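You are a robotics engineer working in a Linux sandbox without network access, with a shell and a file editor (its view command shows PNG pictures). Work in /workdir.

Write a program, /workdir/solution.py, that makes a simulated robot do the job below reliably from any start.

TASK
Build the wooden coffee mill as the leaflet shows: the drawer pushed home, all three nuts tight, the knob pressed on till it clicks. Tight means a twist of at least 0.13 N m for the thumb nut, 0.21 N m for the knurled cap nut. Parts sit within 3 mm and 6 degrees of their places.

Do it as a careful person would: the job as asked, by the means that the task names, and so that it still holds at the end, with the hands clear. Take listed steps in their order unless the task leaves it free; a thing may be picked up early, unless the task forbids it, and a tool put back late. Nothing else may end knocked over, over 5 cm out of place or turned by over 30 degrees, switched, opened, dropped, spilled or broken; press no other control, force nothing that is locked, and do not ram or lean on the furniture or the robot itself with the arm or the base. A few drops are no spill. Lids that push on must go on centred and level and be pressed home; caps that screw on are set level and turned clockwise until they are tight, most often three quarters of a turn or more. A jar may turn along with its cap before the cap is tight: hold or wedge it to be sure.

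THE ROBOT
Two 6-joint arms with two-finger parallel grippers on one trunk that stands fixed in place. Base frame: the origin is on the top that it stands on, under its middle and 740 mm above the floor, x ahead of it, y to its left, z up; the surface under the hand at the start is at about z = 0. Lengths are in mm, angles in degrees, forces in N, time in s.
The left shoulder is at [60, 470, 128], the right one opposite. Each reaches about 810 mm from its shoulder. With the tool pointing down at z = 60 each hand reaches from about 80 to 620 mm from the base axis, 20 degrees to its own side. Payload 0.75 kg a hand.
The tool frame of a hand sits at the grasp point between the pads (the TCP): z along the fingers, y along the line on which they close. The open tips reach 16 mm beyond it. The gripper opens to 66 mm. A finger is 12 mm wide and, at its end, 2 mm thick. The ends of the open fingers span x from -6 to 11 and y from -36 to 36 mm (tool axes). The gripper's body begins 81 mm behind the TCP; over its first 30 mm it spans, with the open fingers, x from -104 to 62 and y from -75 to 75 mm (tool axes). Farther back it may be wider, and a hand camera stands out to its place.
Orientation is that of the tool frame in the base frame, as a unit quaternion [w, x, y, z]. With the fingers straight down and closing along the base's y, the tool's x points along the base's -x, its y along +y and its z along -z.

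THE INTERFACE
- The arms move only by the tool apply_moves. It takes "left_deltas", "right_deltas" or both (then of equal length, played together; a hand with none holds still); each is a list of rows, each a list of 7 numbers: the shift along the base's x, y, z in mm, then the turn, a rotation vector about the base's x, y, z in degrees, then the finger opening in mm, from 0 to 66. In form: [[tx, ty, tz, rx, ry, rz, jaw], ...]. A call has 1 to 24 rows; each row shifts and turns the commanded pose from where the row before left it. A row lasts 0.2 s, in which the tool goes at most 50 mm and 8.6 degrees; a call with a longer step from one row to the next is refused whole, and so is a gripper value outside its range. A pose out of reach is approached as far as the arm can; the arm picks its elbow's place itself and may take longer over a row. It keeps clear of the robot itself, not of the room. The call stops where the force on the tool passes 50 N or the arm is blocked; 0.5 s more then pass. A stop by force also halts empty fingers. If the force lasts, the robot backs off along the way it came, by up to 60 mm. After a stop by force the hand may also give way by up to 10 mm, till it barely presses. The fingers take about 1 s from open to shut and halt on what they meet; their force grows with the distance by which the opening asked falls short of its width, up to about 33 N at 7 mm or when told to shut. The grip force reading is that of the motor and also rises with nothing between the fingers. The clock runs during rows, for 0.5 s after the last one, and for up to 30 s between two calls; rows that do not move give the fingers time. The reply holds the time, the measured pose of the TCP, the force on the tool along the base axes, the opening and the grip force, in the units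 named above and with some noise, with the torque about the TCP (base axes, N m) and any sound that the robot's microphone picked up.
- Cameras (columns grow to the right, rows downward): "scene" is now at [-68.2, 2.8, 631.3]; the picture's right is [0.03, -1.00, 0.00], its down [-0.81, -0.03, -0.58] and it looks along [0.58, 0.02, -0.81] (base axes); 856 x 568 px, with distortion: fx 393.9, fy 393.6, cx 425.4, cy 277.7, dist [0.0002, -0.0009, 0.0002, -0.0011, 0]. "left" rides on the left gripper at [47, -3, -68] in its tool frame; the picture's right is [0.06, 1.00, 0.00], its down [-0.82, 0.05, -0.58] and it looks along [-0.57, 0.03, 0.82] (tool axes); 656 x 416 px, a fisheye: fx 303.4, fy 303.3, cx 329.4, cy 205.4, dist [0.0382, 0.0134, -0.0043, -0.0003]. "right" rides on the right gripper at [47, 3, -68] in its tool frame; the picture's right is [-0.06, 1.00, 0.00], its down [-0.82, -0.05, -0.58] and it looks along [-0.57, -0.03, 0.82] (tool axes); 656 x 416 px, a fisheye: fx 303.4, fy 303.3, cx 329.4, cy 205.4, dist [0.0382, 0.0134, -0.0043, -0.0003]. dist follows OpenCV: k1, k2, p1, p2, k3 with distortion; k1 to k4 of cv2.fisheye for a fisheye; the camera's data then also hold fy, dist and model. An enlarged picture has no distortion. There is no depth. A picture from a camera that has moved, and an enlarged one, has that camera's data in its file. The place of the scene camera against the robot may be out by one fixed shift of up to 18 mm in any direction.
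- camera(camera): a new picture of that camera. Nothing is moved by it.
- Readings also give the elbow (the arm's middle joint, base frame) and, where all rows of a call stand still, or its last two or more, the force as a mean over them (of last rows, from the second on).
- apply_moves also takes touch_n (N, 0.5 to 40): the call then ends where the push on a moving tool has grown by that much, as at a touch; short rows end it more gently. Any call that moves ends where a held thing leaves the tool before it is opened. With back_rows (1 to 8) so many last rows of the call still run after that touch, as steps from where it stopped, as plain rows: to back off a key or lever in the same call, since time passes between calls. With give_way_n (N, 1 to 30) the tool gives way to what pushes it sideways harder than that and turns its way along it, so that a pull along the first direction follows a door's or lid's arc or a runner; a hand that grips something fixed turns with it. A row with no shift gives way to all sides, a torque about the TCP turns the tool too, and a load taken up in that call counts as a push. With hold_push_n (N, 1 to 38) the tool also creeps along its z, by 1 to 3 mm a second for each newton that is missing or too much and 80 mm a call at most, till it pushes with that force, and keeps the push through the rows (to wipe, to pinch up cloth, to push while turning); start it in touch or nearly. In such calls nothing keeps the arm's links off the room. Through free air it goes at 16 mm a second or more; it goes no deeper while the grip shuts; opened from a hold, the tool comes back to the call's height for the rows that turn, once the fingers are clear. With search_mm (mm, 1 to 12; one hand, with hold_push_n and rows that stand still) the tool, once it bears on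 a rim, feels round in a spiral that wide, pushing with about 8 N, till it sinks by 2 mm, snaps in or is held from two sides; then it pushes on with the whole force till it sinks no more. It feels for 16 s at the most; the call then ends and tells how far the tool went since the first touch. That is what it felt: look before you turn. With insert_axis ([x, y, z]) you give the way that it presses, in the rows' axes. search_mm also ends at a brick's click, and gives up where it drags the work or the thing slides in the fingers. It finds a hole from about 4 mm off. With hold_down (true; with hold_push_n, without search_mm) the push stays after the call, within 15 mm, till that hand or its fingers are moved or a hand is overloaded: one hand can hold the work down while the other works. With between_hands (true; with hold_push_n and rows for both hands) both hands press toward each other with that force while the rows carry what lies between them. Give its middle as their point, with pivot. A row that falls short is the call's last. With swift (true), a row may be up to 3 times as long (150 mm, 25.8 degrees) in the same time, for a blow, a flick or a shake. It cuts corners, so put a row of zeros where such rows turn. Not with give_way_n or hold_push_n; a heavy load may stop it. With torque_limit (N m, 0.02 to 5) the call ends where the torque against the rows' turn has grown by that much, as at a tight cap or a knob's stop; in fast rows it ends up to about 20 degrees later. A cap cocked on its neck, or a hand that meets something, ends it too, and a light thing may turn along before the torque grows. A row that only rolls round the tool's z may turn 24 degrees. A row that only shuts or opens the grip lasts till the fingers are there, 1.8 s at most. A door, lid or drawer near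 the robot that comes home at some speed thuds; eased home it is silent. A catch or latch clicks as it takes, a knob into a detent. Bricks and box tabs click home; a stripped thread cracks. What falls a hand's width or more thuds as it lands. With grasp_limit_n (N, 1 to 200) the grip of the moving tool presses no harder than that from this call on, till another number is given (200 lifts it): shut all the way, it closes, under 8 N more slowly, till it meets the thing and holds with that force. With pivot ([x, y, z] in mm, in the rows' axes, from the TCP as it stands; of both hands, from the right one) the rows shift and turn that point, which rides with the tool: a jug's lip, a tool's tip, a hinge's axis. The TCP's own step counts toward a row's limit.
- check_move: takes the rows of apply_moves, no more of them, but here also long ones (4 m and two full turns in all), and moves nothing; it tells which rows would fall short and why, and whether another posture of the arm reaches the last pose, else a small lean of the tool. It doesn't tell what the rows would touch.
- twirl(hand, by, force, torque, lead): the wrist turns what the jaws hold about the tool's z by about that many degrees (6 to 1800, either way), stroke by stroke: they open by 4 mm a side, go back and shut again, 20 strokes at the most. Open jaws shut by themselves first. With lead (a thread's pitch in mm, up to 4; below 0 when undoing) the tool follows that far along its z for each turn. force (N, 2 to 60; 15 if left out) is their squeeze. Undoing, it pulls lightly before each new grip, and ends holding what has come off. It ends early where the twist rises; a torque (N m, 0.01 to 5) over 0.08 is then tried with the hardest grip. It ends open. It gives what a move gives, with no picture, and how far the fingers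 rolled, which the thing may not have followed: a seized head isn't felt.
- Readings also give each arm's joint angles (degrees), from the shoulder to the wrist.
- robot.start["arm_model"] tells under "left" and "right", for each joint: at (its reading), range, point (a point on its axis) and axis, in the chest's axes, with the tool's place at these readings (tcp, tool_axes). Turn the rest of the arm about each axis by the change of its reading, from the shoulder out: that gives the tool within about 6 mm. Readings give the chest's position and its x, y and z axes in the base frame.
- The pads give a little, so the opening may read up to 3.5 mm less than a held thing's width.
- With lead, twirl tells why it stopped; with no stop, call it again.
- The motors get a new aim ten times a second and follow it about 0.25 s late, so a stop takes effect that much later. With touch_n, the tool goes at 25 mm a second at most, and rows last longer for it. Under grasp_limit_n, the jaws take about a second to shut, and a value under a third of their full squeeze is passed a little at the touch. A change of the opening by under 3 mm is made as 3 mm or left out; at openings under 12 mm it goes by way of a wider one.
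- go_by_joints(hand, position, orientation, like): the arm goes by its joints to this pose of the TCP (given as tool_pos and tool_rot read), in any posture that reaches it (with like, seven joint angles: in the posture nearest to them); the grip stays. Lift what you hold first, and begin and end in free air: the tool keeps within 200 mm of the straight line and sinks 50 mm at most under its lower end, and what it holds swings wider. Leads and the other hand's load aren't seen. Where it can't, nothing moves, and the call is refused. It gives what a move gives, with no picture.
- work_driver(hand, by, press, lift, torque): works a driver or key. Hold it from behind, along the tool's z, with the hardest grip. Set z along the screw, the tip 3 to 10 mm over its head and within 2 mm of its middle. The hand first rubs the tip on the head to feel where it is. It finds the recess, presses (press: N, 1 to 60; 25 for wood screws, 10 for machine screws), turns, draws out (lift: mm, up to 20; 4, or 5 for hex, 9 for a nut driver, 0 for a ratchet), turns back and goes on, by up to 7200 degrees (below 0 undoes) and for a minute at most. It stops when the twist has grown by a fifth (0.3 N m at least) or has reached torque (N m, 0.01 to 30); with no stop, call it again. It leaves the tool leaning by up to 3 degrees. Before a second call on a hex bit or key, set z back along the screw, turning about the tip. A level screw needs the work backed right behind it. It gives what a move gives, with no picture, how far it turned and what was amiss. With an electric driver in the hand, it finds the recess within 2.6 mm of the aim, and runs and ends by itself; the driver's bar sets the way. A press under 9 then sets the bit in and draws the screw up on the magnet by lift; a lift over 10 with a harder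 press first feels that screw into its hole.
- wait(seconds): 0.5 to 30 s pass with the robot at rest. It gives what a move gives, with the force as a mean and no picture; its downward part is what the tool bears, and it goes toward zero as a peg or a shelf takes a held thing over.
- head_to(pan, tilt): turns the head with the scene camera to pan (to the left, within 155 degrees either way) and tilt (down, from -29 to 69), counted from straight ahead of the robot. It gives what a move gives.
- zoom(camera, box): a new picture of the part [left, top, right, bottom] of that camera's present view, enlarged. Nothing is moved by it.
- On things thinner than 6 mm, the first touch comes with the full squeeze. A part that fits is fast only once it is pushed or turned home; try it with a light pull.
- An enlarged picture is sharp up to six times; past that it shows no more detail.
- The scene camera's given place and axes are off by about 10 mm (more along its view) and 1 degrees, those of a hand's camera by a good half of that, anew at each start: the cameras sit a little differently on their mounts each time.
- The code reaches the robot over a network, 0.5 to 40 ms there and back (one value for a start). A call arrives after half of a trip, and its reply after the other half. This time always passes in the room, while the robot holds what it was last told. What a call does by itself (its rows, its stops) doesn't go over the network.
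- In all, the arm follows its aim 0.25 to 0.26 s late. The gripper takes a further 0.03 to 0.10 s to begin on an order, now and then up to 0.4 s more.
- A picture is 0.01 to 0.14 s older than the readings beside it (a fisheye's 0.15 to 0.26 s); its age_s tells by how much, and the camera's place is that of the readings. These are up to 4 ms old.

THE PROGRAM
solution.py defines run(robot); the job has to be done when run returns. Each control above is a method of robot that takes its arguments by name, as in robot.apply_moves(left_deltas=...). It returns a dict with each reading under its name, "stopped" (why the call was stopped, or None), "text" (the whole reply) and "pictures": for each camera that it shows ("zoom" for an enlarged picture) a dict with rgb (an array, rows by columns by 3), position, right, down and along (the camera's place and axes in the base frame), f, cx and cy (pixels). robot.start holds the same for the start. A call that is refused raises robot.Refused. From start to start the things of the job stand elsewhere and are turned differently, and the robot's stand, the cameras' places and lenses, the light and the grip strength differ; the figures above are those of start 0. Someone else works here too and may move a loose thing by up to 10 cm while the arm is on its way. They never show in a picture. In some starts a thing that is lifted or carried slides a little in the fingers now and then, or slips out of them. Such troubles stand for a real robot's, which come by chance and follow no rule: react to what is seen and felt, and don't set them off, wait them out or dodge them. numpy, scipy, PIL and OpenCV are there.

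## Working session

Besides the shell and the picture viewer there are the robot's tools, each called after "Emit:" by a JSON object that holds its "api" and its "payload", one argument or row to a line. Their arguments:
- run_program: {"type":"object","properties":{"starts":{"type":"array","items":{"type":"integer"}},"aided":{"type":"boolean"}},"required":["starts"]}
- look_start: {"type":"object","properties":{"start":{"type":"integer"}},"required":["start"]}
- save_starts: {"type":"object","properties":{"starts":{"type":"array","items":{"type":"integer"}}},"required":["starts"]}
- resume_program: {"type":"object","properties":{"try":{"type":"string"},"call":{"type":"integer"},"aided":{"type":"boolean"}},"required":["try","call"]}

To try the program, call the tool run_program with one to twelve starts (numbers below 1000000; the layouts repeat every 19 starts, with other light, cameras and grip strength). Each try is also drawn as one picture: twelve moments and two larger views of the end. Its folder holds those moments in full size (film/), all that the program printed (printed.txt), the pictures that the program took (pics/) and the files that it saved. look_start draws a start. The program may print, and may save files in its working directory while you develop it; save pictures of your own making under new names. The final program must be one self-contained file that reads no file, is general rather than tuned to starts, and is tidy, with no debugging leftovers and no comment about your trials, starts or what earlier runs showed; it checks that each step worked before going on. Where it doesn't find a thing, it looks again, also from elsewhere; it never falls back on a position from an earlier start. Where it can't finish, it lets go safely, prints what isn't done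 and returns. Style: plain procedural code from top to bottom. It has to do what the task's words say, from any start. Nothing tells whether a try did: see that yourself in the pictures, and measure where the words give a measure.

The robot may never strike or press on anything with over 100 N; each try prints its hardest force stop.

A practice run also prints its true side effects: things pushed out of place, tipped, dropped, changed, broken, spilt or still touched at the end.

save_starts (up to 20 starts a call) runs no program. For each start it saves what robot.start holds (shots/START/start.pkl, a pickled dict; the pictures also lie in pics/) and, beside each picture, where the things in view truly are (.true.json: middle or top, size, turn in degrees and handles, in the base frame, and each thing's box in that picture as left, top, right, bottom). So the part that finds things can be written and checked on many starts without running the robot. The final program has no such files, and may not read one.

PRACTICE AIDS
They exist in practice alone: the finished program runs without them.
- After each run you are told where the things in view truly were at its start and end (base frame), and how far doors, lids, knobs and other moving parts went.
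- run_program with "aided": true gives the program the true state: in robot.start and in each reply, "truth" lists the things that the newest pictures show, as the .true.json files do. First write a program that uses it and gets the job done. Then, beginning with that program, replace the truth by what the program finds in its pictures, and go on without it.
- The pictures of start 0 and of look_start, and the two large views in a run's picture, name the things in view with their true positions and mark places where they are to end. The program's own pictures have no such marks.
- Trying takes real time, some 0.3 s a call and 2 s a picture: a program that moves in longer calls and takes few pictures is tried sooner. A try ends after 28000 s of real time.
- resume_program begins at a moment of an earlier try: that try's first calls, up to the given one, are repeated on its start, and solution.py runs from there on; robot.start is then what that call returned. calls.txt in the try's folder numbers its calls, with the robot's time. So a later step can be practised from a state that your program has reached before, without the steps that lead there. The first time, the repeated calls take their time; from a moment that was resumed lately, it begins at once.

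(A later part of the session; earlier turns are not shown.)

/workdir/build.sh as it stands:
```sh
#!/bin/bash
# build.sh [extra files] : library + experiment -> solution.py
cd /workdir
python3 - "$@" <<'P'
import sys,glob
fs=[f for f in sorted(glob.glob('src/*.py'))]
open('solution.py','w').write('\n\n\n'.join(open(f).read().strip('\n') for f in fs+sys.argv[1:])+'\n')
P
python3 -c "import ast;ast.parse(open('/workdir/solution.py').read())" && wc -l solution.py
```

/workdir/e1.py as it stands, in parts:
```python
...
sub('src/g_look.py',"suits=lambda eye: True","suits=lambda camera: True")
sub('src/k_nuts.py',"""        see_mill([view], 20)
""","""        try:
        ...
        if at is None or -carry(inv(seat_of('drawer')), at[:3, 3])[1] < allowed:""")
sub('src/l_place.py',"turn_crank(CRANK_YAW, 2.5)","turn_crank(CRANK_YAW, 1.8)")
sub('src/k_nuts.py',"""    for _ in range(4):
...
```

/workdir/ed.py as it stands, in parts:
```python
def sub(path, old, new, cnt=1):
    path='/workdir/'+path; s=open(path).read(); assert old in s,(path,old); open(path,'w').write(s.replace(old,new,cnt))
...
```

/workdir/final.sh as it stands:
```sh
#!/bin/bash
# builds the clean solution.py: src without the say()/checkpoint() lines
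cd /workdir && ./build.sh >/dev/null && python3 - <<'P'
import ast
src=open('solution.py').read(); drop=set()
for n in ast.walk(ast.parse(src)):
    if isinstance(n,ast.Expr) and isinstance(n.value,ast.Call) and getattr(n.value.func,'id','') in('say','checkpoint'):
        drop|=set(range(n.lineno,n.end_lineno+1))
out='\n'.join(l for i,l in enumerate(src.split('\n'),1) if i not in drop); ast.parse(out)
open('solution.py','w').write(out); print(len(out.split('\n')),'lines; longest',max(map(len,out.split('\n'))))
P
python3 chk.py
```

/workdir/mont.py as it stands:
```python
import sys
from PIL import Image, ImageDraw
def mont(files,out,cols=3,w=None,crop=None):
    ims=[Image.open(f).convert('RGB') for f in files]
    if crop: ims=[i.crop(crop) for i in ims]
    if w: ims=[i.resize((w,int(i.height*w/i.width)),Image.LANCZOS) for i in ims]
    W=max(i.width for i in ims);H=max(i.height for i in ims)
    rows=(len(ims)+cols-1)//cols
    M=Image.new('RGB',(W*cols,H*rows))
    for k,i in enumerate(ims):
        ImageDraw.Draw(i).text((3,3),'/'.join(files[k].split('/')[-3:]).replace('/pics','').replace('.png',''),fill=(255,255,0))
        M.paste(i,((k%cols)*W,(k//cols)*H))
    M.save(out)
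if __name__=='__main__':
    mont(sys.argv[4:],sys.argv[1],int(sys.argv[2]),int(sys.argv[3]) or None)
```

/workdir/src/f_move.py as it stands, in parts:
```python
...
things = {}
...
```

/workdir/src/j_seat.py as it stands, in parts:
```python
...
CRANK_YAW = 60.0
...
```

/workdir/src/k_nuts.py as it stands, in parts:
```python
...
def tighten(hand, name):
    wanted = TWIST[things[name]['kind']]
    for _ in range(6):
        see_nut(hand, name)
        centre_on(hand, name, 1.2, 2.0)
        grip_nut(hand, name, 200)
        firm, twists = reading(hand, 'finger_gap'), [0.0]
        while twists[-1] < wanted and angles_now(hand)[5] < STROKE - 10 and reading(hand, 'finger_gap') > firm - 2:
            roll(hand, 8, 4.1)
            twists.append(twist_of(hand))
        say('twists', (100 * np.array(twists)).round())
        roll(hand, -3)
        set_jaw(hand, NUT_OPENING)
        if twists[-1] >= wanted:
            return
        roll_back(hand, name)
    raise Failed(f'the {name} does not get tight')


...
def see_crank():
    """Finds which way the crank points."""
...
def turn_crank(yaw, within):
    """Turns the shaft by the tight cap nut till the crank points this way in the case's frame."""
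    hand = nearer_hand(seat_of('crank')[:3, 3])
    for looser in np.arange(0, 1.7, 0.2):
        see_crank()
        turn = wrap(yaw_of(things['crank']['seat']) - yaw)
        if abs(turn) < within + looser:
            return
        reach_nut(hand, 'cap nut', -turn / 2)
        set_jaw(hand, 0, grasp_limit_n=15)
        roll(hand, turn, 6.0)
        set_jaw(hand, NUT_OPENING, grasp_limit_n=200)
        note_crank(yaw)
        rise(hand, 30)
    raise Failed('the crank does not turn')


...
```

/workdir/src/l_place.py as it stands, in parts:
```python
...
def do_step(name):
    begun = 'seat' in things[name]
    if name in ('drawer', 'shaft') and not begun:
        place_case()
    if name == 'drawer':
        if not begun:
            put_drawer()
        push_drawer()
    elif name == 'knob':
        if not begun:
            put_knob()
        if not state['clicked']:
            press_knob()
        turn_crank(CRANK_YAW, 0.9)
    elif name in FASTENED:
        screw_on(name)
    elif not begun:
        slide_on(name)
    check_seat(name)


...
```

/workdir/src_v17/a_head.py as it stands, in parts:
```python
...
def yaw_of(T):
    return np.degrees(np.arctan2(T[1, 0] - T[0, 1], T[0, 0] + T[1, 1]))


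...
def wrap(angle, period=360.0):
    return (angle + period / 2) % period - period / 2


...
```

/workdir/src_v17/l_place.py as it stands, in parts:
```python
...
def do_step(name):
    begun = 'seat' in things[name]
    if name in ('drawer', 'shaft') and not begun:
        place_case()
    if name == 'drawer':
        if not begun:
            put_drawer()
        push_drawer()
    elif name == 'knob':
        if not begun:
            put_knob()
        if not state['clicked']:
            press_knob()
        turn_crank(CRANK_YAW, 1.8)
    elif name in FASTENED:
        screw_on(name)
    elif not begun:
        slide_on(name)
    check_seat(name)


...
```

```bash
cd /workdir && python3 - <<'E'
from ed import *
sub('src/k_nuts.py',"""    for _ in range(6):
        see_crank()
        turn = wrap(yaw_of(things['crank']['seat']) - yaw)
        if abs(turn) < within:""","""    for looser in np.arange(0, 1.7, 0.2):
        see_crank()
        turn = wrap(yaw_of(things['crank']['seat']) - yaw)
        if abs(turn) < within + looser:""")
sub('src/l_place.py',"turn_crank(CRANK_YAW, 1.8)","turn_crank(CRANK_YAW, 0.9)")
E
grep -c "looser" src/k_nuts.py; cat src/a_head.py | sed -n 1,32p; cat src/e_arm.py; sed -n '1,30p;86,190p' src/g_look.py; sed -n '1,7p;188,200p' src/f_move.py
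```

```text
2
"""Builds the wooden coffee mill in the leaflet's order.

Things are found by fitting the edges of simple solid models to the pictures. Each part is taken up, lined up over its
seat by the hand's camera, put on, and looked at from the side before the next one comes. After a mishap the hands are
freed, the mill and the part are found again, and the step is repeated.
"""
import itertools

import cv2
import numpy as np
from scipy import ndimage, optimize
from scipy.spatial.transform import Rotation

X, Y, Z = np.eye(3)


# ---------------------------------------------------------------- poses (4 x 4 matrices; mm and degrees)

def unit(v):
    v = np.asarray(v, float)
    return v / (np.linalg.norm(v, axis=-1, keepdims=True) + 1e-12)


def pose(place=(0, 0, 0), turn=(0, 0, 0)):
    T = np.eye(4)
    T[:3, :3] = Rotation.from_rotvec(np.array(turn, float), degrees=True).as_matrix()
    T[:3, 3] = place
    return T


def flat(x, y, z, yaw=0.0):
    return pose((x, y, z), (0, 0, yaw))
# ---------------------------------------------------------------- the arms
# Joint angles: the arm's bearing, the upper arm's lean, the elbow's bend, forearm roll, wrist bend, wrist roll.

HANDS = ('left', 'right')
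LOWEST, HIGHEST = np.array([-170, -60, 26, -100, 14, -168]), np.array([170, 76, 158, 100, 122, 168])
STIFFNESS = np.array([0.75, 4.6, 4.0, 0.18, 0.65, 0.18])  # N m a degree
STILL = np.zeros(6)
state = {}


def ask(control, **arguments):
    reply = getattr(state['robot'], control)(**arguments)
    if 'left_tool_pos' in reply:
        state['reading'] = reply
    sounds = ''.join(line for line in reply['text'].split('\n') if 'heard' in line)
    state['clicked'] |= 'snap' in sounds or 'click' in sounds
    return reply


def reading(hand, name):
    return state['reading'][f'{hand}_{name}']


def learn_arms(start):
    state.update(shoulder={}, offsets={}, command={}, slack={}, jaw={}, lens={}, mount={}, keen={})
    for hand in HANDS:
        model = start['arm_model'][hand]
        shoulder, elbow, wrist, tool = np.array([model['point'][i] for i in (1, 3, 5)] + [model['tcp']])
        state['links'] = size(elbow - shoulder), size(wrist - elbow), size(tool - wrist)
        state['shoulder'][hand] = shoulder + start['chest position']
        state['offsets'][hand] = np.zeros(9)  # of the six joints, and of the shoulder's place
        state['jaw'][hand], state['keen'][hand] = 66.0, 0.9


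def euler(axes, angles):
    angles = np.stack(angles, -1)
    matrices = Rotation.from_euler(axes, angles.reshape(-1, len(axes)), degrees=True).as_matrix()
    return matrices.reshape(angles.shape[:-1] + (3, 3))


def arm_pose(hand, angles, offsets=np.zeros(9)):
    """The tool's pose at these joint readings."""
    q = np.moveaxis(angles + offsets[:6], -1, 0)
    upper, fore = euler('ZY', (q[0], q[1])), euler('ZY', (q[0], q[1] + q[2]))
    T = np.zeros(upper.shape[:-2] + (4, 4)) + np.eye(4)
    T[..., :3, :3] = fore @ euler('ZYZ', q[3:])
    links = sum(length * link[..., :3, 2] for length, link in zip(state['links'], (upper, fore, T)))
    T[..., :3, 3] = state['shoulder'][hand] + offsets[6:] + links
    return T


def arm_angles(hand, T, offsets=np.zeros(9)):
    """The joint readings at which the tool has this pose."""
    upper, fore, last = state['links']
    x, y, z = np.moveaxis(T[..., :3, 3] - last * T[..., :3, 2] - state['shoulder'][hand] - offsets[6:], -1, 0)
    bend = np.arccos(np.clip((x * x + y * y + z * z - upper ** 2 - fore ** 2) / (2 * upper * fore), -1, 1))
    lean = np.arctan2(np.hypot(x, y), z) - np.arctan2(fore * np.sin(bend), upper + fore * np.cos(bend))
    q = np.degrees([np.arctan2(y, x), lean, bend])
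    W = euler('ZY', (q[0], q[1] + q[2])).swapaxes(-1, -2) @ T[..., :3, :3]
    wrist = [np.arctan2(W[..., 1, 2], W[..., 0, 2]), np.arccos(np.clip(W[..., 2, 2], -1, 1)),
             np.arctan2(W[..., 2, 1], -W[..., 2, 0])]
    return np.moveaxis(np.concatenate([q, np.degrees(wrist)]), 0, -1) - offsets[:6]


def angles_now(hand):
    T = pose(reading(hand, 'tool_pos'))
    T[:3, :3] = Rotation.from_quat(np.roll(reading(hand, 'tool_rot'), -1)).as_matrix()
    return arm_angles(hand, T)


def angles_for(hand, T):
    return arm_angles(hand, T, state['offsets'][hand])


def tool_at(hand, angles):
    return arm_pose(hand, angles, state['offsets'][hand])


def tool_now(hand):
    return tool_at(hand, angles_now(hand))


def within_reach(angles):
    return ((angles > LOWEST) & (angles < HIGHEST)).all(-1)


def pointing(place, yaw=0.0, pitch=0.0):
    """The fingers down, the camera looking toward yaw; pitch swings the fingers that way too."""
    return flat(*place, yaw) @ pose(turn=(0, 180 - pitch, 0))


def stretch(angles):
    """How far the wrist is out from the shoulder."""
    return np.sin(np.radians([angles[1], angles[1] + angles[2]])) @ state['links'][:2]


def sag(angles):
    """How far each joint hangs beyond its command."""
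    return np.array([0, max(stretch(angles) - 140, 0) / 310, 0.55, 0, 0, 0])


def friction(angles):
    """How far each joint trails its command."""
    return np.array([0.1, max(stretch(angles) - 40, 150) / 550, 0.45, 0.13, 0.14, 0.1])


def relax(hand):
    """Takes all push out of the arm: it gets a known command under which it stays where it is."""
    angles = angles_now(hand)
    state['slack'][hand] = np.zeros(6)
    state['command'][hand] = T = arm_pose(hand, angles - sag(angles))
    try:
        ask('go_by_joints', hand=hand, position=T[:3, 3].tolist(), like=list(reading(hand, 'joint angles')),
            orientation=np.roll(Rotation.from_matrix(T[:3, :3]).as_quat(), 1).tolist())
    except state['robot'].Refused:
        state['command'][hand] = arm_pose(hand, angles)


def play(hand, rows, **options):
    """Plays rows of any number. A stop takes the push out of both arms."""
    for first in range(0, len(rows), 24):
        deltas = [[*map(float, row), float(state['jaw'][hand])] for row in rows[first:first + 24]]
        reply = ask('apply_moves', **{hand + '_deltas': deltas}, **options)
        for row in rows[first:first + 24]:
            state['command'][hand] = nudge(state['command'][hand], row)
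        if reply['stopped'] or 'out of reach' in reply['text']:
            for either in HANDS:
                relax(either)
            if 'left the tool' in reply['text'] and held_by(hand):
                raise Failed(f'the {held_by(hand)} slipped from the fingers')
            break
    return reply


def command_angles(hand, commands):
    """Takes the command through these joint angles."""
    poses, rows = [state['command'][hand], *arm_pose(hand, np.array(commands))], []
    for A, B in zip(poses, poses[1:]):
        move = gap(A, B)
        parts = int(max(size(move[:3]) / 49, size(move[3:]) / 8.5)) + 1
        rows += [move / parts] * parts
    return play(hand, rows + [STILL])


def follow(hand, way, step=40.0, keep=1.0):
    """Takes the arm from the first of these joint angles through the others, and takes up its slack as it goes.

    keep is the share that stays, from row to row, of what the command is ahead beyond the slack.
    """
    commands, slack = [], state['slack'][hand]
    ahead = arm_angles(hand, state['command'][hand]) + sag(way[0]) - slack - way[0]
    for a, b in zip(way, way[1:]):
        poses = arm_pose(hand, np.linspace(a, b, 7))
        moves = np.array([gap(A, B) for A, B in zip(poses, poses[1:])])
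        longest = max(np.linalg.norm(moves[:, :3], axis=1).max() / step, np.linalg.norm(moves[:, 3:], axis=1).max() / 7.5)
        count = int(6 * longest) + 1
        for angles in np.linspace(a, b, count + 1)[1:]:
            slack, ahead = np.clip(slack + 3 * (b - a) / count, -friction(angles), friction(angles)), keep * ahead
            commands.append(angles - sag(angles) + slack + ahead)
    state['slack'][hand] = slack
    return command_angles(hand, commands)


def press(hand, angles, force):
    """Sets the command so that the joints, standing at these angles, press the fingertips with this force vector."""
    tips = carry(tool_at(hand, angles + np.vstack([np.zeros(6), 0.1 * np.eye(6)])), [TIP])[:, 0]
    torques = np.degrees((tips[1:] - tips[0]) @ force) / 100
    start = arm_angles(hand, state['command'][hand])
    return command_angles(hand, np.linspace(start, angles - sag(angles) + torques / STIFFNESS, 4)[1:])


def roll(hand, angle, step=23.5, **options):
    """Turns the last joint alone; clockwise as seen from behind the hand."""
    count = int(abs(angle) / step) + 1
    return play(hand, [np.r_[0, 0, 0, state['command'][hand][:3, 2] * angle / count]] * count + [STILL], **options)
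# ---------------------------------------------------------------- looking with the hands' cameras, and calibration

FAIR, ENOUGH, SURE, USUAL = 0.155, 0.2, 0.29, 0.38  # shares of a thing's edges found in a picture
ON_TABLE = (30, 30, 3, 0.6, 0.6, 20)  # how far a thing's six freedoms may lie from what is believed of it
ON_KNURLS = (30, 30, 3, 3, 3, 20)
FACETS = {'thumb nut': (0, 10, -10), 'cap nut': (0, 10, -10), 'wheel': (0, 12, -12)}  # yaws at which to seek the knurls


def zoom_in(whole, points, margin):
    """An enlarged picture that takes in these points and so many mm around them."""
    height, width = whole['rgb'].shape[:2]
    pixels = np.clip(project(whole, points), 0, [width, height])
    half = np.ptp(pixels, axis=0) / 2 + margin * pixels_per_mm(whole, points.mean(0))
    half = np.maximum(half, width / 13)
    middle = (pixels.min(0) + pixels.max(0)) / 2
    corners = np.clip([middle - half, middle + half], 0, [width, height])
    picture = ask('zoom', camera=whole['camera'], box=[int(v) for v in corners.ravel()])['pictures']['zoom']
    return dict(as_view(picture), at=whole['at'], screens=whole['screens'], keen=whole['keen'])


def hand_view(hand, points=None, margin=10.0):
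    """A picture from the hand's camera: enlarged on these points if they need less than the whole of it."""
    known = dict(camera=hand, at=tool_now(hand) @ state['mount'][hand], keen=state['keen'][hand],
                 screens=placed(pair(SCREENS, reading(hand, 'finger_gap')), tool_now(hand)))
    whole = dict(state['lens'][hand], **known)
    if points is None or np.ptp(np.clip(project(whole, points), 0, whole['rgb'].shape[1::-1]), axis=0).max() > 380:
        return dict(as_view(ask('camera', camera=hand)['pictures'][hand]), **known)
    return zoom_in(whole, points, margin)



def calibrate_mount(hand, picture):
    """Finds where the hand's camera truly sits, from how it sees the open fingers."""
    state['lens'][hand] = whole = as_view(picture)
    whole['at'] = inv(arm_pose(hand, angles_now(hand))) @ whole['at']
    edges = [straight_edge(*((ends + Y * reading(hand, 'finger_gap') / 2) * [1, side, 1]), X, -X, 0, 0.7)
             for ends in FINGER_EDGES for side in (-1, 1)]
    fingers = [dict(plain(box(0, 1, 0, 1, 900, 901)), edges=np.vstack(edges))]
    points, tangents = (a[::4] for a in visible_edges(fingers, np.eye(4), whole))
    shifts = np.stack(np.meshgrid(*[np.arange(-18, 18.1, 1.5)] * 3), -1).reshape(-1, 1, 3)
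    score = agreement(whole, *edge_pixels(whole, np.eye(4), points + shifts, tangents), 2.8).mean(1)
    spread = (20, 20, 20, 1, 1, 1)
    fits = [refine(fingers, pose(shifts[i, 0]), [whole], spread, (), (3, 2, 1.3, 0.8, 0.6)) for i in np.argsort(-score)[:4]]
    T = surest(fits)[0]
    close = dict(as_view(ask('zoom', camera=hand, box=[165, 86, 495, 416])['pictures']['zoom']), at=whole['at'])
    T = refine(fingers, T, [whole, close], spread, (), (0.8, 0.5, 0.4))[0]
    state['mount'][hand] = inv(T) @ whole['at']


def look_poses(hand, point, far, count, pitches, suits):
    """Free and reachable poses, as unlike each other as can be, from which the hand's camera sees this point."""
    toward = bearing(point - state['shoulder'][hand])
    poses = []
    for farther in (0, 60, 120):
        seen = state['mount'][hand][:3, 3] + (far + farther) * unit([-0.33, 0, 1])
        for pitch in pitches:
            for yaw in (0, -40, 40, -85, 85):
                for lean in (0, -15, 15):
                    poses.append(pointing(point, toward + yaw, pitch) @ pose(turn=(lean, 0, 0)) @ pose(-seen))
    poses = np.array(poses)
    angles = angles_for(hand, poses)
    good = within_reach(angles) & (angles[:, 2] > 35)
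    good[good] = clearance(hand_solids(66), poses[good], obstacles(hand), 45.0) > 44
    good &= forearm_room(hand, poses, obstacles(hand), 30.0) > 29
    good[good] = [suits(camera) for camera in poses[good] @ state['mount'][hand]]
    poses, angles, chosen = poses[good], angles[good] * [2, 1, 1, 1, 1, 0.4], [0]
    while len(chosen) < min(count, len(poses)):
        chosen.append(np.linalg.norm(angles[:, None] - angles[chosen], axis=-1).min(1).argmax())
    return poses[chosen] if len(poses) else []


def lookouts(point, far=220, count=3, pitches=(0, 15, 30, 45), hand=None, suits=lambda camera: True):
    """Takes a hand, by default the nearer, to one pose after another from which its camera sees this point."""
    for hand in [hand] if hand else [nearer_hand(point), other(nearer_hand(point))]:
        park(other(hand))
        for T in look_poses(hand, point, far, count, pitches, suits):
            try:
                travel(hand, T)
            except Failed:
                continue
            if state['jaw'][hand] < 66:
                set_jaw(hand, 66)
            yield hand
            count -= 1
        if not count:
            return


def solve_offsets(sightings):
    """The joints' offsets and the case's place that best explain all the sightings of the case."""
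    def misses(x):
        offsets = dict(zip(HANDS, x[:18].reshape(2, 9)))
        errors = np.array([arm_pose(hand, angles, offsets[hand]) @ seen for hand, angles, seen in sightings])
        errors = inv(flat(x[18], x[19], 80, x[20])) @ errors @ pose(80 * Z)
        return np.r_[(x[:18].reshape(2, 9) / [2, 2, 2, 2, 2, 2, 2, 2, 10]).ravel(), errors[:, :3, 3].ravel() / 0.6,
                     Rotation.from_matrix(errors[:, :3, :3]).as_rotvec(degrees=True).ravel() / 0.15]

    case = place_of('case')
    first = np.r_[state['offsets']['left'], state['offsets']['right'], case[:2, 3], yaw_of(case)]
    x = optimize.least_squares(misses, first, loss='soft_l1', max_nfev=40).x
    state['offsets'] = dict(zip(HANDS, x[:18].reshape(2, 9)))
    note_place('case', at=flat(x[18], x[19], 0, x[20]))


def shows_front(view, at):
    """How much speaks for the drawer's opening being where it would be with the case at this pose."""
    points, tangents = visible_edges(SHAPES['case'], at, view)
    front = (np.abs(points[:, 0]) < 32) & (points[:, 1] < 0) & (np.abs(points[:, 2] - 42) < 28)
    pixels, normals = edge_pixels(view, at, points[front], tangents[front])
    return (agreement(view, pixels, normals, 0.8 * pixels_per_mm(view, at[:3, 3])) - 0.55).sum()


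def calibrate_arms():
    """Looks at the case from several sides: that shows its front, how the readings are off, and how keen the cameras are."""
    sightings, front = [], 0.0
    for hand in HANDS:
        shares = []
        for _ in lookouts(carry(place_of('case'), 70 * Z), 230, 7, hand=hand):
            view = hand_view(hand, dots_of('case'), 15 if shares else 45)
            at, share = fit_near(SHAPES['case'], spun(place_of('case'), [0] if shares else [0, -6, 6]), view,
                                 25 if shares else 70, (30, 30, 30, 5, 5, 5), solids_around('case') + ROBOT)
            if share > ENOUGH:
                shares.append(share)
                front += shows_front(view, at) - shows_front(view, at @ flat(0, 0, 0, 180))
                sightings.append((hand, angles_now(hand), inv(tool_now(hand)) @ at))
                solve_offsets(sightings)
        if len(shares) < 2:
            raise Failed(f'the {hand} hand does not get to see the case')
        state['keen'][hand] = min(1.0, state['keen'][hand] * np.median(shares) / USUAL)
        say('KEEN', hand, state['keen'][hand], 'front', front)
    if front < 0:
        note_place('case', at=place_of('case') @ flat(0, 0, 0, 180))
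# ---------------------------------------------------------------- where things are, and moving among them
# things[name] has its kind and one of: at (on the table), seat (in the case's frame), held (the hand, and the pose in
# its tool's frame), near (the point where it got lost).

things = {}
TABLE = [box(-1000, 1000, -1000, 1000, -200, 0, spacing=500)]
ARM_FEET = [body for y in (-470, 470) for body in (
    rise(hand, length, -tool_now(hand)[:3, 2])


def set_jaw(hand, opening, **options):
    state['jaw'][hand] = float(np.clip(opening, 0, 66))
    return play(hand, [STILL] * 3, **options)


def park(hand):
    T = pointing(state['shoulder'][hand] * [1, 1, 0] + [225, 0, 230], 0, 6)
    if size(gap(tool_now(hand), T)[:3]) > 40:
        travel(hand, T)
```

```bash
cd /workdir && cp -r src src_v18 && ./final.sh && cp solution.py sol_v18.py && grep -n "say(\|checkpoint\|DBG\|truth\|pickle\|open(" solution.py | head; rm -rf runs/04[0-6]*/pics runs/0[0-3]*/pics; du -sh runs
```

```text
2636 lines; longest 130
unused ['finger_solids', 'finger_screen', 'run']
28G	runs
```

Emit:
{"api": "run_program", "payload": {
  "starts": [89,91,93,95,97,98,99,101,103,104,106,113]
}}

```text
start 89: the program ran to its end; ended at 1494 s after 895 calls; force stops 0; side effects: none; picture: runs/052_start89/film.png
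truly, at the start (base frame, mm): mill case middle [351.0, -136.0, 72.0], turned -98.0 degrees; burr shaft middle [157.0, -209.0, 49.0], turned -136.0 degrees; ring burr middle [479.0, -179.0, 3.0], turned 106.0 degrees; mill hopper middle [458.0, 65.0, 19.0], turned -11.0 degrees; bearing bridge middle [168.0, -1.0, -1.0], turned -20.0 degrees; nylon collar middle [364.0, -37.0, 0.0], turned 113.0 degrees; notched wheel middle [219.0, -76.0, -2.0], turned -93.0 degrees; mill crank middle [330.0, -311.0, 6.0], turned -166.0 degrees; mill drawer middle [253.0, -463.0, 14.0], turned 54.0 degrees; thumb nut middle [254.0, 112.0, 0.0], turned -112.0 degrees; thumb nut middle [267.0, 49.0, 0.0], turned 172.0 degrees; knurled cap nut middle [427.0, -359.0, 3.0], turned 146.0 degrees; crank knob middle [488.0, -98.0, 8.0], turned 33.0 degrees; shaft block middle [436.0, -17.0, 2.0], turned -96.0 degrees; leaflet middle [651.0, -95.0, 126.0], turned -101.0 degrees
truly, at the end (base frame, mm): mill case middle [309.0, -138.0, 72.0], turned -122.0 degrees; burr shaft middle [309.0, -138.0, 130.0], turned 161.0 degrees; ring burr middle [309.0, -138.0, 91.0], turned 58.0 degrees; mill hopper middle [308.0, -138.0, 99.0], turned 85.0 degrees; bearing bridge middle [308.0, -138.0, 134.0], turned 58.0 degrees; nylon collar middle [308.0, -138.0, 146.0], turned 123.0 degrees; notched wheel middle [308.0, -138.0, 157.0], turned -46.0 degrees; mill crank middle [327.0, -173.0, 175.0], turned -63.0 degrees; mill drawer middle [289.0, -125.0, 26.0], turned -122.0 degrees; thumb nut middle [282.0, -180.0, 146.0], turned 8.0 degrees; thumb nut middle [335.0, -96.0, 146.0], turned -63.0 degrees; knurled cap nut middle [309.0, -138.0, 185.0], turned -45.0 degrees; crank knob middle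 [345.0, -209.0, 190.0], turned 2.0 degrees
The mill is built.

start 91: the program ran to its end; ended at 1709 s after 1060 calls; force stops 0; side effects: none; picture: runs/052_start91/film.png
truly, at the start (base frame, mm): mill case middle [234.0, -46.0, 78.0], turned -93.0 degrees; burr shaft middle [302.0, -158.0, 55.0], turned 27.0 degrees; ring burr middle [77.0, -91.0, 9.0], turned 90.0 degrees; mill hopper middle [74.0, 251.0, 25.0], turned -30.0 degrees; bearing bridge middle [239.0, 129.0, 5.0], turned 86.0 degrees; nylon collar middle [78.0, -161.0, 6.0], turned -110.0 degrees; notched wheel middle [242.0, -216.0, 4.0], turned 0.0 degrees; mill crank middle [362.0, -224.0, 12.0], turned -108.0 degrees; mill drawer middle [218.0, -424.0, 20.0], turned 36.0 degrees; thumb nut middle [189.0, 84.0, 6.0], turned -65.0 degrees; thumb nut middle [395.0, 368.0, 6.0], turned -85.0 degrees; knurled cap nut middle [396.0, -11.0, 9.0], turned -1.0 degrees; crank knob middle [138.0, -190.0, 14.0], turned -149.0 degrees; shaft block middle [376.0, 87.0, 8.0], turned -91.0 degrees; leaflet middle [560.0, -111.0, 132.0], turned -78.0 degrees
truly, at the end (base frame, mm): mill case middle [186.0, -48.0, 78.0], turned -58.0 degrees; burr shaft middle [186.0, -48.0, 136.0], turned 58.0 degrees; ring burr middle [186.0, -48.0, 97.0], turned 122.0 degrees; mill hopper middle [186.0, -48.0, 105.0], turned 140.0 degrees; bearing bridge middle [186.0, -48.0, 141.0], turned 122.0 degrees; nylon collar middle [186.0, -48.0, 152.0], turned -119.0 degrees; notched wheel middle [186.0, -48.0, 163.0], turned -40.0 degrees; mill crank middle [226.0, -47.0, 181.0], turned 1.0 degrees; mill drawer middle [166.0, -61.0, 32.0], turned -58.0 degrees; thumb nut middle [212.0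, -90.0, 152.0], turned 70.0 degrees; thumb nut middle [160.0, -5.0, 152.0], turned -39.0 degrees; knurled cap nut middle [186.0, -48.0, 191.0], turned 151.0 degrees; crank knob middle [266.0, -47.0, 197.0], turned 12.0 degrees; shaft block middle [376.0, 87.0, 8.0], turned -91.0 degrees
Trying again, as the ring slipped from the fingers.
Trying again, as the ring slipped from the fingers.
The mill is built.

start 93: the program ran to its end; ended at 1510 s after 930 calls; force stops 0; side effects: none; picture: runs/052_start93/film.png
truly, at the start (base frame, mm): mill case middle [345.0, -25.0, 76.0], turned 62.0 degrees; burr shaft middle [172.0, 90.0, 54.0], turned 42.0 degrees; ring burr middle [279.0, 339.0, 8.0], turned 73.0 degrees; mill hopper middle [401.0, 260.0, 23.0], turned -106.0 degrees; bearing bridge middle [216.0, 202.0, 3.0], turned -14.0 degrees; nylon collar middle [469.0, -267.0, 5.0], turned -15.0 degrees; notched wheel middle [209.0, -154.0, 3.0], turned 166.0 degrees; mill crank middle [166.0, -30.0, 11.0], turned 94.0 degrees; mill drawer middle [232.0, -324.0, 18.0], turned 54.0 degrees; thumb nut middle [343.0, 168.0, 5.0], turned 81.0 degrees; thumb nut middle [564.0, 324.0, 5.0], turned 154.0 degrees; knurled cap nut middle [447.0, -166.0, 8.0], turned -48.0 degrees; crank knob middle [390.0, -170.0, 12.0], turned 95.0 degrees; shaft block middle [426.0, 153.0, 6.0], turned 90.0 degrees; leaflet middle [632.0, -92.0, 131.0], turned -85.0 degrees
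truly, at the end (base frame, mm): mill case middle [143.0, -46.0, 76.0], turned 81.0 degrees; burr shaft middle [144.0, -46.0, 135.0], turned 73.0 degrees; ring burr middle [144.0, -46.0, 96.0], turned 80.0 degrees; mill hopper middle [143.0, -47.0, 103.0], turned -58.0 degrees; bearing bridge middle [144.0, -47.0, 139.0], turned -99.0 degrees; nylon collar middle [144.0, -47.0, 151.0], turned 45.0 degrees; notched wheel middle [144.0, -47.0, 162.0], turned -103.0 degrees; mill crank middle [113.0, -22.0, 180.0], turned 142.0 degrees; mill drawer middle [167.0, -50.0, 30.0], turned 81.0 degrees; thumb nut middle [135.0, -96.0, 151.0], turned -140.0 degrees; thumb nut middle [152.0, 3.0, 151.0], turned -152.0 degrees; knurled cap nut middle [144.0, -46.0, 190.0], turned 74.0 degrees; crank knob middle [81.0, 3.0, 195.0], turned 69.0 degrees; shaft block middle [426.0, 153.0, 6.0], turned 90.0 degrees
The mill is built.

start 95: the program ran to its end; ended at 1651 s after 973 calls; force stops 0; side effects: none; picture: runs/052_start95/film.png
truly, at the start (base frame, mm): mill case middle [362.0, -84.0, 78.0], turned 114.0 degrees; burr shaft middle [281.0, 112.0, 56.0], turned 138.0 degrees; ring burr middle [194.0, 269.0, 9.0], turned 91.0 degrees; mill hopper middle [511.0, 220.0, 25.0], turned -118.0 degrees; bearing bridge middle [380.0, 194.0, 5.0], turned 107.0 degrees; nylon collar middle [343.0, -358.0, 6.0], turned -111.0 degrees; notched wheel middle [197.0, 53.0, 4.0], turned 173.0 degrees; mill crank middle [176.0, -228.0, 12.0], turned 77.0 degrees; mill drawer middle [504.0, -402.0, 20.0], turned -108.0 degrees; thumb nut middle [388.0, 295.0, 6.0], turned 55.0 degrees; thumb nut middle [515.0, -85.0, 6.0], turned -132.0 degrees; knurled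 cap nut middle [487.0, -142.0, 9.0], turned 137.0 degrees; crank knob middle [273.0, 50.0, 14.0], turned 156.0 degrees; shaft block middle [452.0, 60.0, 8.0], turned -92.0 degrees; leaflet middle [660.0, -91.0, 132.0], turned -93.0 degrees
truly, at the end (base frame, mm): mill case middle [152.0, -62.0, 78.0], turned 85.0 degrees; burr shaft middle [152.0, -62.0, 136.0], turned 136.0 degrees; ring burr middle [152.0, -62.0, 97.0], turned 85.0 degrees; mill hopper middle [152.0, -62.0, 105.0], turned 61.0 degrees; bearing bridge middle [152.0, -62.0, 141.0], turned 86.0 degrees; nylon collar middle [152.0, -62.0, 152.0], turned -56.0 degrees; notched wheel middle [152.0, -62.0, 163.0], turned 163.0 degrees; mill crank middle [119.0, -38.0, 181.0], turned 145.0 degrees; mill drawer middle [176.0, -64.0, 32.0], turned 86.0 degrees; thumb nut middle [148.0, -112.0, 152.0], turned 77.0 degrees; thumb nut middle [156.0, -12.0, 152.0], turned 40.0 degrees; knurled cap nut middle [151.0, -61.0, 191.0], turned -84.0 degrees; crank knob middle [86.0, -15.0, 197.0], turned 138.0 degrees
The mill is built.

start 97: the program ran to its end; ended at 1555 s after 923 calls; force stops 0; side effects: none; picture: runs/052_start97/film.png
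truly, at the start (base frame, mm): mill case middle [353.0, 4.0, 73.0], turned -104.0 degrees; burr shaft middle [165.0, 131.0, 50.0], turned -166.0 degrees; ring burr middle [410.0, 223.0, 4.0], turned 71.0 degrees; mill hopper middle [357.0, 414.0, 20.0], turned 90.0 degrees; bearing bridge middle [154.0, -39.0, 0.0], turned 97.0 degrees; nylon collar middle [210.0, 58.0, 1.0], turned -100.0 degrees; notched wheel middle [513.0, 77.0, -1.0], turned -146.0 degrees; mill crank middle [339.0, -300.0, 7.0], turned 158.0 degrees; mill drawer middle [103.0, -203.0, 15.0], turned -112.0 degrees; thumb nut middle [534.0, 230.0, 1.0], turned 40.0 degrees; thumb nut middle [348.0, 243.0, 1.0], turned -163.0 degrees; knurled cap nut middle [534.0, -91.0, 4.0], turned -149.0 degrees; crank knob middle [231.0, -362.0, 9.0], turned -105.0 degrees; shaft block middle [431.0, 149.0, 3.0], turned -88.0 degrees; leaflet middle [671.0, 9.0, 127.0], turned -89.0 degrees
truly, at the end (base frame, mm): mill case middle [297.0, 84.0, 73.0], turned -15.0 degrees; burr shaft middle [297.0, 84.0, 131.0], turned -144.0 degrees; ring burr middle [297.0, 84.0, 92.0], turned 165.0 degrees; mill hopper middle [297.0, 83.0, 100.0], turned 165.0 degrees; bearing bridge middle [297.0, 84.0, 136.0], turned 165.0 degrees; nylon collar middle [297.0, 84.0, 147.0], turned -173.0 degrees; notched wheel middle [297.0, 84.0, 158.0], turned 175.0 degrees; mill crank middle [325.0, 111.0, 176.0], turned 45.0 degrees; mill drawer middle [290.0, 61.0, 27.0], turned -15.0 degrees; thumb nut middle [345.0, 71.0, 147.0], turned 179.0 degrees; thumb nut middle [248.0, 97.0, 147.0], turned -66.0 degrees; knurled cap nut middle [297.0, 84.0, 186.0], turned 109.0 degrees; crank knob middle [353.0, 140.0, 192.0],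 turned 15.0 degrees; shaft block middle [431.0, 149.0, 3.0], turned -88.0 degrees
Trying again, as the crank does not sit in the fingers as it should.
Trying again, as the fingers do not get round the crank.
The mill is built.

start 98: the program ran to its end; ended at 1535 s after 948 calls; force stops 0; side effects: none; picture: runs/052_start98/film.png
truly, at the start (base frame, mm): mill case middle [258.0, 25.0, 74.0], turned -90.0 degrees; burr shaft middle [417.0, 13.0, 52.0], turned 77.0 degrees; ring burr middle [237.0, 299.0, 5.0], turned -114.0 degrees; mill hopper middle [137.0, 293.0, 21.0], turned 180.0 degrees; bearing bridge middle [79.0, 187.0, 1.0], turned 23.0 degrees; nylon collar middle [334.0, -123.0, 2.0], turned -49.0 degrees; notched wheel middle [107.0, 61.0, 0.0], turned 146.0 degrees; mill crank middle [257.0, -133.0, 8.0], turned 82.0 degrees; mill drawer middle [71.0, -280.0, 16.0], turned -117.0 degrees; thumb nut middle [335.0, 352.0, 2.0], turned -8.0 degrees; thumb nut middle [448.0, 93.0, 2.0], turned 152.0 degrees; knurled cap nut middle [81.0, -39.0, 5.0], turned -59.0 degrees; crank knob middle [121.0, -104.0, 10.0], turned 164.0 degrees; shaft block middle [346.0, 171.0, 4.0], turned -80.0 degrees; leaflet middle [596.0, 80.0, 128.0], turned -83.0 degrees
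truly, at the end (base frame, mm): mill case middle [228.0, 55.0, 74.0], turned -2.0 degrees; burr shaft middle [228.0, 55.0, 132.0], turned 50.0 degrees; ring burr middle [228.0, 55.0, 93.0], turned 178.0 degrees; mill hopper middle [228.0, 55.0, 101.0], turned -47.0 degrees; bearing bridge middle [228.0, 55.0, 137.0], turned 178.0 degrees; nylon collar middle [228.0, 55.0, 148.0], turned -33.0 degrees; notched wheel middle [228.0, 55.0, 159.0], turned -92.0 degrees; mill crank middle [249.0, 89.0, 177.0], turned 58.0 degrees; mill drawer middle [228.0, 31.0, 28.0], turned -2.0 degrees; thumb nut middle [278.0, 53.0, 148.0], turned 141.0 degrees; thumb nut middle [178.0, 57.0, 148.0], turned 125.0 degrees; knurled cap nut middle [228.0, 55.0, 187.0], turned 93.0 degrees; crank knob middle [270.0, 123.0, 193.0], turned 27.0 degrees; shaft block middle [346.0, 171.0, 4.0], turned -80.0 degrees
The mill is built.

start 99: the program ran to its end; ended at 1765 s after 963 calls; force stops 0; side effects: none; picture: runs/052_start99/film.png
truly, at the start (base frame, mm): mill case middle [283.0, 99.0, 70.0], turned -109.0 degrees; burr shaft middle [378.0, -143.0, 48.0], turned 95.0 degrees; ring burr middle [350.0, 288.0, 2.0], turned -151.0 degrees; mill hopper middle [502.0, 252.0, 17.0], turned 163.0 degrees; bearing bridge middle [88.0, 93.0, -3.0], turned -30.0 degrees; nylon collar middle [143.0, -343.0, -1.0], turned -37.0 degrees; notched wheel middle [94.0, -219.0, -3.0], turned -13.0 degrees; mill crank middle [316.0, -104.0, 5.0], turned 66.0 degrees; mill drawer middle [459.0, -283.0, 12.0], turned 57.0 degrees; thumb nut middle [512.0, 99.0, -1.0], turned -123.0 degrees; thumb nut middle [267.0, 303.0, -1.0], turned 131.0 degrees; knurled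 cap nut middle [330.0, -296.0, 2.0], turned -113.0 degrees; crank knob middle [156.0, -136.0, 6.0], turned 92.0 degrees; shaft block middle [443.0, 166.0, 0.0], turned -97.0 degrees; leaflet middle [657.0, 39.0, 125.0], turned -97.0 degrees
truly, at the end (base frame, mm): mill case middle [199.0, -35.0, 70.0], turned -62.0 degrees; burr shaft middle [199.0, -36.0, 128.0], turned 113.0 degrees; ring burr middle [199.0, -36.0, 90.0], turned 118.0 degrees; mill hopper middle [199.0, -35.0, 97.0], turned -92.0 degrees; bearing bridge middle [199.0, -36.0, 133.0], turned -62.0 degrees; nylon collar middle [199.0, -36.0, 144.0], turned 67.0 degrees; notched wheel middle [199.0, -35.0, 155.0], turned -57.0 degrees; mill crank middle [239.0, -37.0, 173.0], turned -2.0 degrees; mill drawer middle [178.0, -47.0, 24.0], turned -62.0 degrees; thumb nut middle [223.0, -79.0, 144.0], turned -55.0 degrees; thumb nut middle [176.0, 9.0, 144.0], turned 171.0 degrees; knurled cap nut middle [199.0, -36.0, 183.0], turned 20.0 degrees; crank knob middle [279.0, -38.0, 189.0], turned 89.0 degrees; shaft block middle [443.0, 166.0, 0.0], turned -97.0 degrees
The mill is built.

start 101: the program ran to its end; ended at 1072 s after 546 calls; force stops 0; side effects: none; picture: runs/052_start101/film.png
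truly, at the start (base frame, mm): mill case middle [310.0, 79.0, 74.0], turned -99.0 degrees; burr shaft middle [451.0, 13.0, 52.0], turned -21.0 degrees; ring burr middle [465.0, 257.0, 6.0], turned 146.0 degrees; mill hopper middle [439.0, 436.0, 21.0], turned -38.0 degrees; bearing bridge middle [209.0, 417.0, 1.0], turned -120.0 degrees; nylon collar middle [142.0, 247.0, 3.0], turned 34.0 degrees; notched wheel middle [409.0, -205.0, 1.0], turned -142.0 degrees; mill crank middle [118.0, -15.0, 9.0], turned 60.0 degrees; mill drawer middle [178.0, -325.0, 16.0], turned -65.0 degrees; thumb nut middle [226.0, 178.0, 3.0], turned 0.0 degrees; thumb nut middle [273.0, 261.0, 3.0], turned 9.0 degrees; knurled cap nut middle [394.0, -39.0, 6.0], turned 120.0 degrees; crank knob middle [319.0, -74.0, 10.0], turned 148.0 degrees; shaft block middle [401.0, 189.0, 4.0], turned -104.0 degrees; leaflet middle [607.0, 56.0, 129.0], turned -103.0 degrees
truly, at the end (base frame, mm): mill case middle [309.0, 107.0, 74.0], turned -36.0 degrees; burr shaft middle [309.0, 108.0, 132.0], turned -37.0 degrees; ring burr middle [444.0, 114.0, 6.0], turned -111.0 degrees; mill hopper middle [439.0, 436.0, 21.0], turned -38.0 degrees; nylon collar middle [142.0, 247.0, 3.0], turned 34.0 degrees; notched wheel middle [409.0, -205.0, 1.0], turned -142.0 degrees; mill crank middle [118.0, -15.0, 9.0], turned 60.0 degrees; mill drawer middle [295.0, 88.0, 28.0], turned -36.0 degrees; thumb nut middle [226.0, 178.0, 3.0], turned 0.0 degrees; thumb nut middle [273.0, 261.0, 3.0], turned 9.0 degrees; knurled cap nut middle [394.0, -39.0, 6.0], turned 120.0 degrees; crank knob middle [319.0, -74.0, 10.0], turned 148.0 degrees; shaft block middle [396.0, 197.0, 4.0], turned -105.0 degrees
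Trying again, as the fingers do not get round the drawer.
Trying again, as the fingers do not get round the drawer.
Trying again, as the ring slipped from the fingers.
Trying again, as the ring is not where it was.
Trying again, as the ring slipped from the fingers.
Trying again, as no grip brings the ring into the mill.
Trying again, as no grip brings the ring into the mill.
Trying again, as no grip brings the ring into the mill.
Trying again, as no grip brings the ring into the mill.
Trying again, as no grip brings the ring into the mill.
Trying again, as no grip brings the ring into the mill.
Stopped: no grip brings the ring into the mill. Not done: ring, hopper, bridge, thumb nut 1, thumb nut 2, collar, wheel, crank, cap nut, knob

start 103: the program ran to its end; ended at 1726 s after 1005 calls; force stops 0; side effects: none; picture: runs/052_start103/film.png
truly, at the start (base frame, mm): mill case middle [10.0, 131.0, 75.0], turned 93.0 degrees; burr shaft middle [-101.0, 74.0, 53.0], turned -11.0 degrees; ring burr middle [-127.0, 152.0, 7.0], turned -3.0 degrees; mill hopper middle [146.0, -295.0, 22.0], turned -1.0 degrees; bearing bridge middle [36.0, -80.0, 2.0], turned -5.0 degrees; nylon collar middle [226.0, 407.0, 4.0], turned 117.0 degrees; notched wheel middle [104.0, 28.0, 2.0], turned -3.0 degrees; mill crank middle [-63.0, 314.0, 10.0], turned 165.0 degrees; mill drawer middle [179.0, 284.0, 17.0], turned 71.0 degrees; thumb nut middle [229.0, 45.0, 4.0], turned 56.0 degrees; thumb nut middle [185.0, -141.0, 4.0], turned 76.0 degrees; knurled cap nut middle [-168.0, 245.0, 7.0], turned 144.0 degrees; crank knob middle [124.0, 181.0, 11.0], turned 35.0 degrees
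truly, at the end (base frame, mm): mill case middle [90.0, 162.0, 75.0], turned 85.0 degrees; burr shaft middle [91.0, 163.0, 133.0], turned 77.0 degrees; mill hopper middle [91.0, 162.0, 102.0], turned -105.0 degrees; bearing bridge middle [91.0, 163.0, 138.0], turned -95.0 degrees; nylon collar middle [91.0, 163.0, 150.0], turned 59.0 degrees; notched wheel middle [91.0, 163.0, 161.0], turned -60.0 degrees; mill crank middle [59.0, 186.0, 179.0], turned 144.0 degrees; mill drawer middle [114.0, 160.0, 29.0], turned 85.0 degrees; thumb nut middle [86.0, 113.0, 150.0], turned 171.0 degrees; knurled cap nut middle [91.0, 163.0, 189.0], turned -26.0 degrees; crank knob middle [26.0, 209.0, 194.0], turned -173.0 degrees
Trying again, as the left arm finds no way.
The mill is built.

start 104: the program ran to its end; ended at 1701 s after 1034 calls; force stops 0; side effects: none; picture: runs/052_start104/film.png
truly, at the start (base frame, mm): mill case middle [392.0, 51.0, 76.0], turned 171.0 degrees; burr shaft middle [208.0, 332.0, 53.0], turned -87.0 degrees; ring burr middle [314.0, 450.0, 7.0], turned -11.0 degrees; mill hopper middle [353.0, 314.0, 23.0], turned 166.0 degrees; bearing bridge middle [257.0, 227.0, 3.0], turned 170.0 degrees; nylon collar middle [146.0, 106.0, 4.0], turned 67.0 degrees; notched wheel middle [452.0, -217.0, 2.0], turned 36.0 degrees; mill crank middle [229.0, 81.0, 10.0], turned -35.0 degrees; mill drawer middle [71.0, -265.0, 18.0], turned 170.0 degrees; thumb nut middle [291.0, 518.0, 4.0], turned 13.0 degrees; thumb nut middle [73.0, 132.0, 4.0], turned 102.0 degrees; knurled cap nut middle [292.0, -216.0, 7.0], turned 141.0 degrees; crank knob middle [339.0, -67.0, 12.0], turned -97.0 degrees; shaft block middle [387.0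, 188.0, 25.0], turned -89.0 degrees; leaflet middle [607.0, 37.0, 130.0], turned -90.0 degrees
truly, at the end (base frame, mm): mill case middle [168.0, -36.0, 76.0], turned 82.0 degrees; burr shaft middle [168.0, -35.0, 134.0], turned -106.0 degrees; ring burr middle [168.0, -36.0, 95.0], turned -99.0 degrees; mill hopper middle [168.0, -36.0, 103.0], turned -96.0 degrees; bearing bridge middle [168.0, -36.0, 139.0], turned 83.0 degrees; nylon collar middle [168.0, -36.0, 150.0], turned 79.0 degrees; notched wheel middle [168.0, -36.0, 161.0], turned 76.0 degrees; mill crank middle [136.0, -12.0, 179.0], turned 143.0 degrees; mill drawer middle [192.0, -38.0, 30.0], turned 82.0 degrees; thumb nut middle [175.0, 14.0, 150.0], turned 50.0 degrees; thumb nut middle [161.0, -85.0, 150.0], turned -131.0 degrees; knurled cap nut middle [168.0, -35.0, 189.0], turned -46.0 degrees; crank knob middle [104.0, 13.0, 195.0], turned 151.0 degrees; shaft block middle [387.0, 188.0, 25.0], turned -89.0 degrees
Trying again, as the crank slipped from the fingers.
Trying again, as the ring slipped from the fingers.
Trying again, as the hopper slipped from the fingers.
The mill is built.

start 106: the program ran to its end; ended at 1507 s after 896 calls; force stops 0; side effects: none; picture: runs/052_start106/film.png
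truly, at the start (base frame, mm): mill case middle [219.0, 46.0, 71.0], turned -120.0 degrees; burr shaft middle [262.0, -89.0, 57.0], turned 121.0 degrees; ring burr middle [527.0, 184.0, 2.0], turned 119.0 degrees; mill hopper middle [525.0, 317.0, 18.0], turned 161.0 degrees; bearing bridge middle [373.0, 200.0, -2.0], turned -41.0 degrees; nylon collar middle [226.0, -196.0, -1.0], turned 76.0 degrees; notched wheel middle [266.0, -99.0, -3.0], turned 58.0 degrees; mill crank middle [260.0, -310.0, 5.0], turned 92.0 degrees; mill drawer middle [34.0, -131.0, 13.0], turned -123.0 degrees; thumb nut middle [228.0, 416.0, -1.0], turned -21.0 degrees; thumb nut middle [432.0, 36.0, -1.0], turned -2.0 degrees; knurled cap nut middle [159.0, -109.0, 2.0], turned -169.0 degrees; crank knob middle [122.0, 114.0, 7.0], turned -75.0 degrees
truly, at the end (base frame, mm): mill case middle [184.0, 40.0, 71.0], turned -136.0 degrees; burr shaft middle [183.0, 40.0, 129.0], turned 155.0 degrees; ring burr middle [183.0, 40.0, 90.0], turned 39.0 degrees; mill hopper middle [183.0, 40.0, 98.0], turned 86.0 degrees; bearing bridge middle [183.0, 40.0, 134.0], turned -137.0 degrees; nylon collar middle [183.0, 40.0, 145.0], turned 91.0 degrees; notched wheel middle [183.0, 40.0, 156.0], turned 75.0 degrees; mill crank middle [193.0, 2.0, 174.0], turned -76.0 degrees; mill drawer middle [168.0, 58.0, 25.0], turned -136.0 degrees; thumb nut middle [147.0, 6.0, 145.0], turned 38.0 degrees; thumb nut middle [220.0, 75.0, 145.0], turned 131.0 degrees; knurled cap nut middle [183.0, 40.0, 184.0], turned -101.0 degrees; crank knob middle [202.0, -38.0, 190.0], turned -24.0 degrees; shaft block middle [373.0, 112.0, 20.0], turned -120.0 degrees; leaflet middle [508.0, -117.0, 125.0],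 turned -121.0 degrees
The mill is built.

start 113: the program ran to its end; ended at 1721 s after 1022 calls; force stops 0; side effects: none; picture: runs/052_start113/film.png
truly, at the start (base frame, mm): mill case middle [300.0, 10.0, 77.0], turned -99.0 degrees; burr shaft middle [138.0, 284.0, 55.0], turned -136.0 degrees; ring burr middle [169.0, 377.0, 9.0], turned -34.0 degrees; mill hopper middle [282.0, 393.0, 24.0], turned 45.0 degrees; bearing bridge middle [127.0, 70.0, 4.0], turned -105.0 degrees; nylon collar middle [174.0, -123.0, 6.0], turned 81.0 degrees; notched wheel middle [472.0, 59.0, 4.0], turned -128.0 degrees; mill crank middle [456.0, -141.0, 12.0], turned 131.0 degrees; mill drawer middle [212.0, -268.0, 19.0], turned 60.0 degrees; thumb nut middle [470.0, 153.0, 6.0], turned -166.0 degrees; thumb nut middle [354.0, 503.0, 6.0], turned 130.0 degrees; knurled cap nut middle [314.0, -209.0, 9.0], turned -176.0 degrees; crank knob middle [363.0, -302.0, 13.0], turned 160.0 degrees; shaft block middle [410.0, 241.0, 26.0], turned -82.0 degrees; leaflet middle [622.0, 235.0, 132.0], turned -92.0 degrees
truly, at the end (base frame, mm): mill case middle [281.0, 121.0, 77.0], turned -28.0 degrees; burr shaft middle [281.0, 121.0, 136.0], turned -157.0 degrees; mill hopper middle [281.0, 121.0, 104.0], turned 113.0 degrees; bearing bridge middle [281.0, 121.0, 140.0], turned -28.0 degrees; nylon collar middle [281.0, 121.0, 152.0], turned 86.0 degrees; notched wheel middle [281.0, 121.0, 163.0], turned 176.0 degrees; mill crank middle [315.0, 142.0, 181.0], turned 32.0 degrees; mill drawer middle [269.0, 100.0, 31.0], turned -28.0 degrees; thumb nut middle [325.0, 98.0, 152.0], turned 180.0 degrees; knurled cap nut middle [281.0,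 122.0, 191.0], turned -9.0 degrees; crank knob middle [349.0, 164.0, 196.0], turned 0.0 degrees; leaflet middle [622.0, 235.0, 132.0], turned -92.0 degrees
The mill is built.
```

```bash
cd /workdir; rm -rf runs/047*/pics; for s in 89 91 93 95 98 99 104 106 113; do rm -rf runs/052_start$s/pics; done; ls runs/052_start101/pics/*.png | wc -l; ls runs/052_start101/pics/*.png | sort -t/ -k4 -n | tail -75 | xargs -n1 basename | tr '\n' ' '; python3 mont.py m.png 4 450 $(ls runs/052_start101/pics/*.png | sort -t/ -k4 -n | tail -12)
```

```text
262
475_zoom.png 477_right.png 478_zoom.png 481_left.png 482_zoom.png 483_zoom.png 484_zoom.png 485_zoom.png 486_zoom.png 489_left.png 490_zoom.png 491_zoom.png 492_zoom.png 493_zoom.png 494_zoom.png 496_left.png 497_zoom.png 498_zoom.png 499_zoom.png 500_zoom.png 501_zoom.png 504_right.png 505_zoom.png 506_zoom.png 507_zoom.png 508_zoom.png 509_zoom.png 512_right.png 513_zoom.png 514_zoom.png 515_zoom.png 516_zoom.png 517_zoom.png 519_right.png 520_zoom.png 521_zoom.png 522_zoom.png 523_zoom.png 524_zoom.png 526_right.png 527_zoom.png 528_zoom.png 529_zoom.png 530_zoom.png 531_zoom.png 535_left.png 536_zoom.png 538_left.png 539_zoom.png 541_zoom.png 543_zoom.png 545_left.png 547_zoom.png 549_zoom.png 551_zoom.png 554_left.png 556_zoom.png 558_zoom.png 560_zoom.png 562_left.png 564_zoom.png 566_zoom.png 568_zoom.png 570_left.png 572_zoom.png 574_zoom.png 576_zoom.png 579_left.png 581_zoom.png 583_zoom.png 585_zoom.png 587_left.png 589_zoom.png 591_zoom.png 593_zoom.png 
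```

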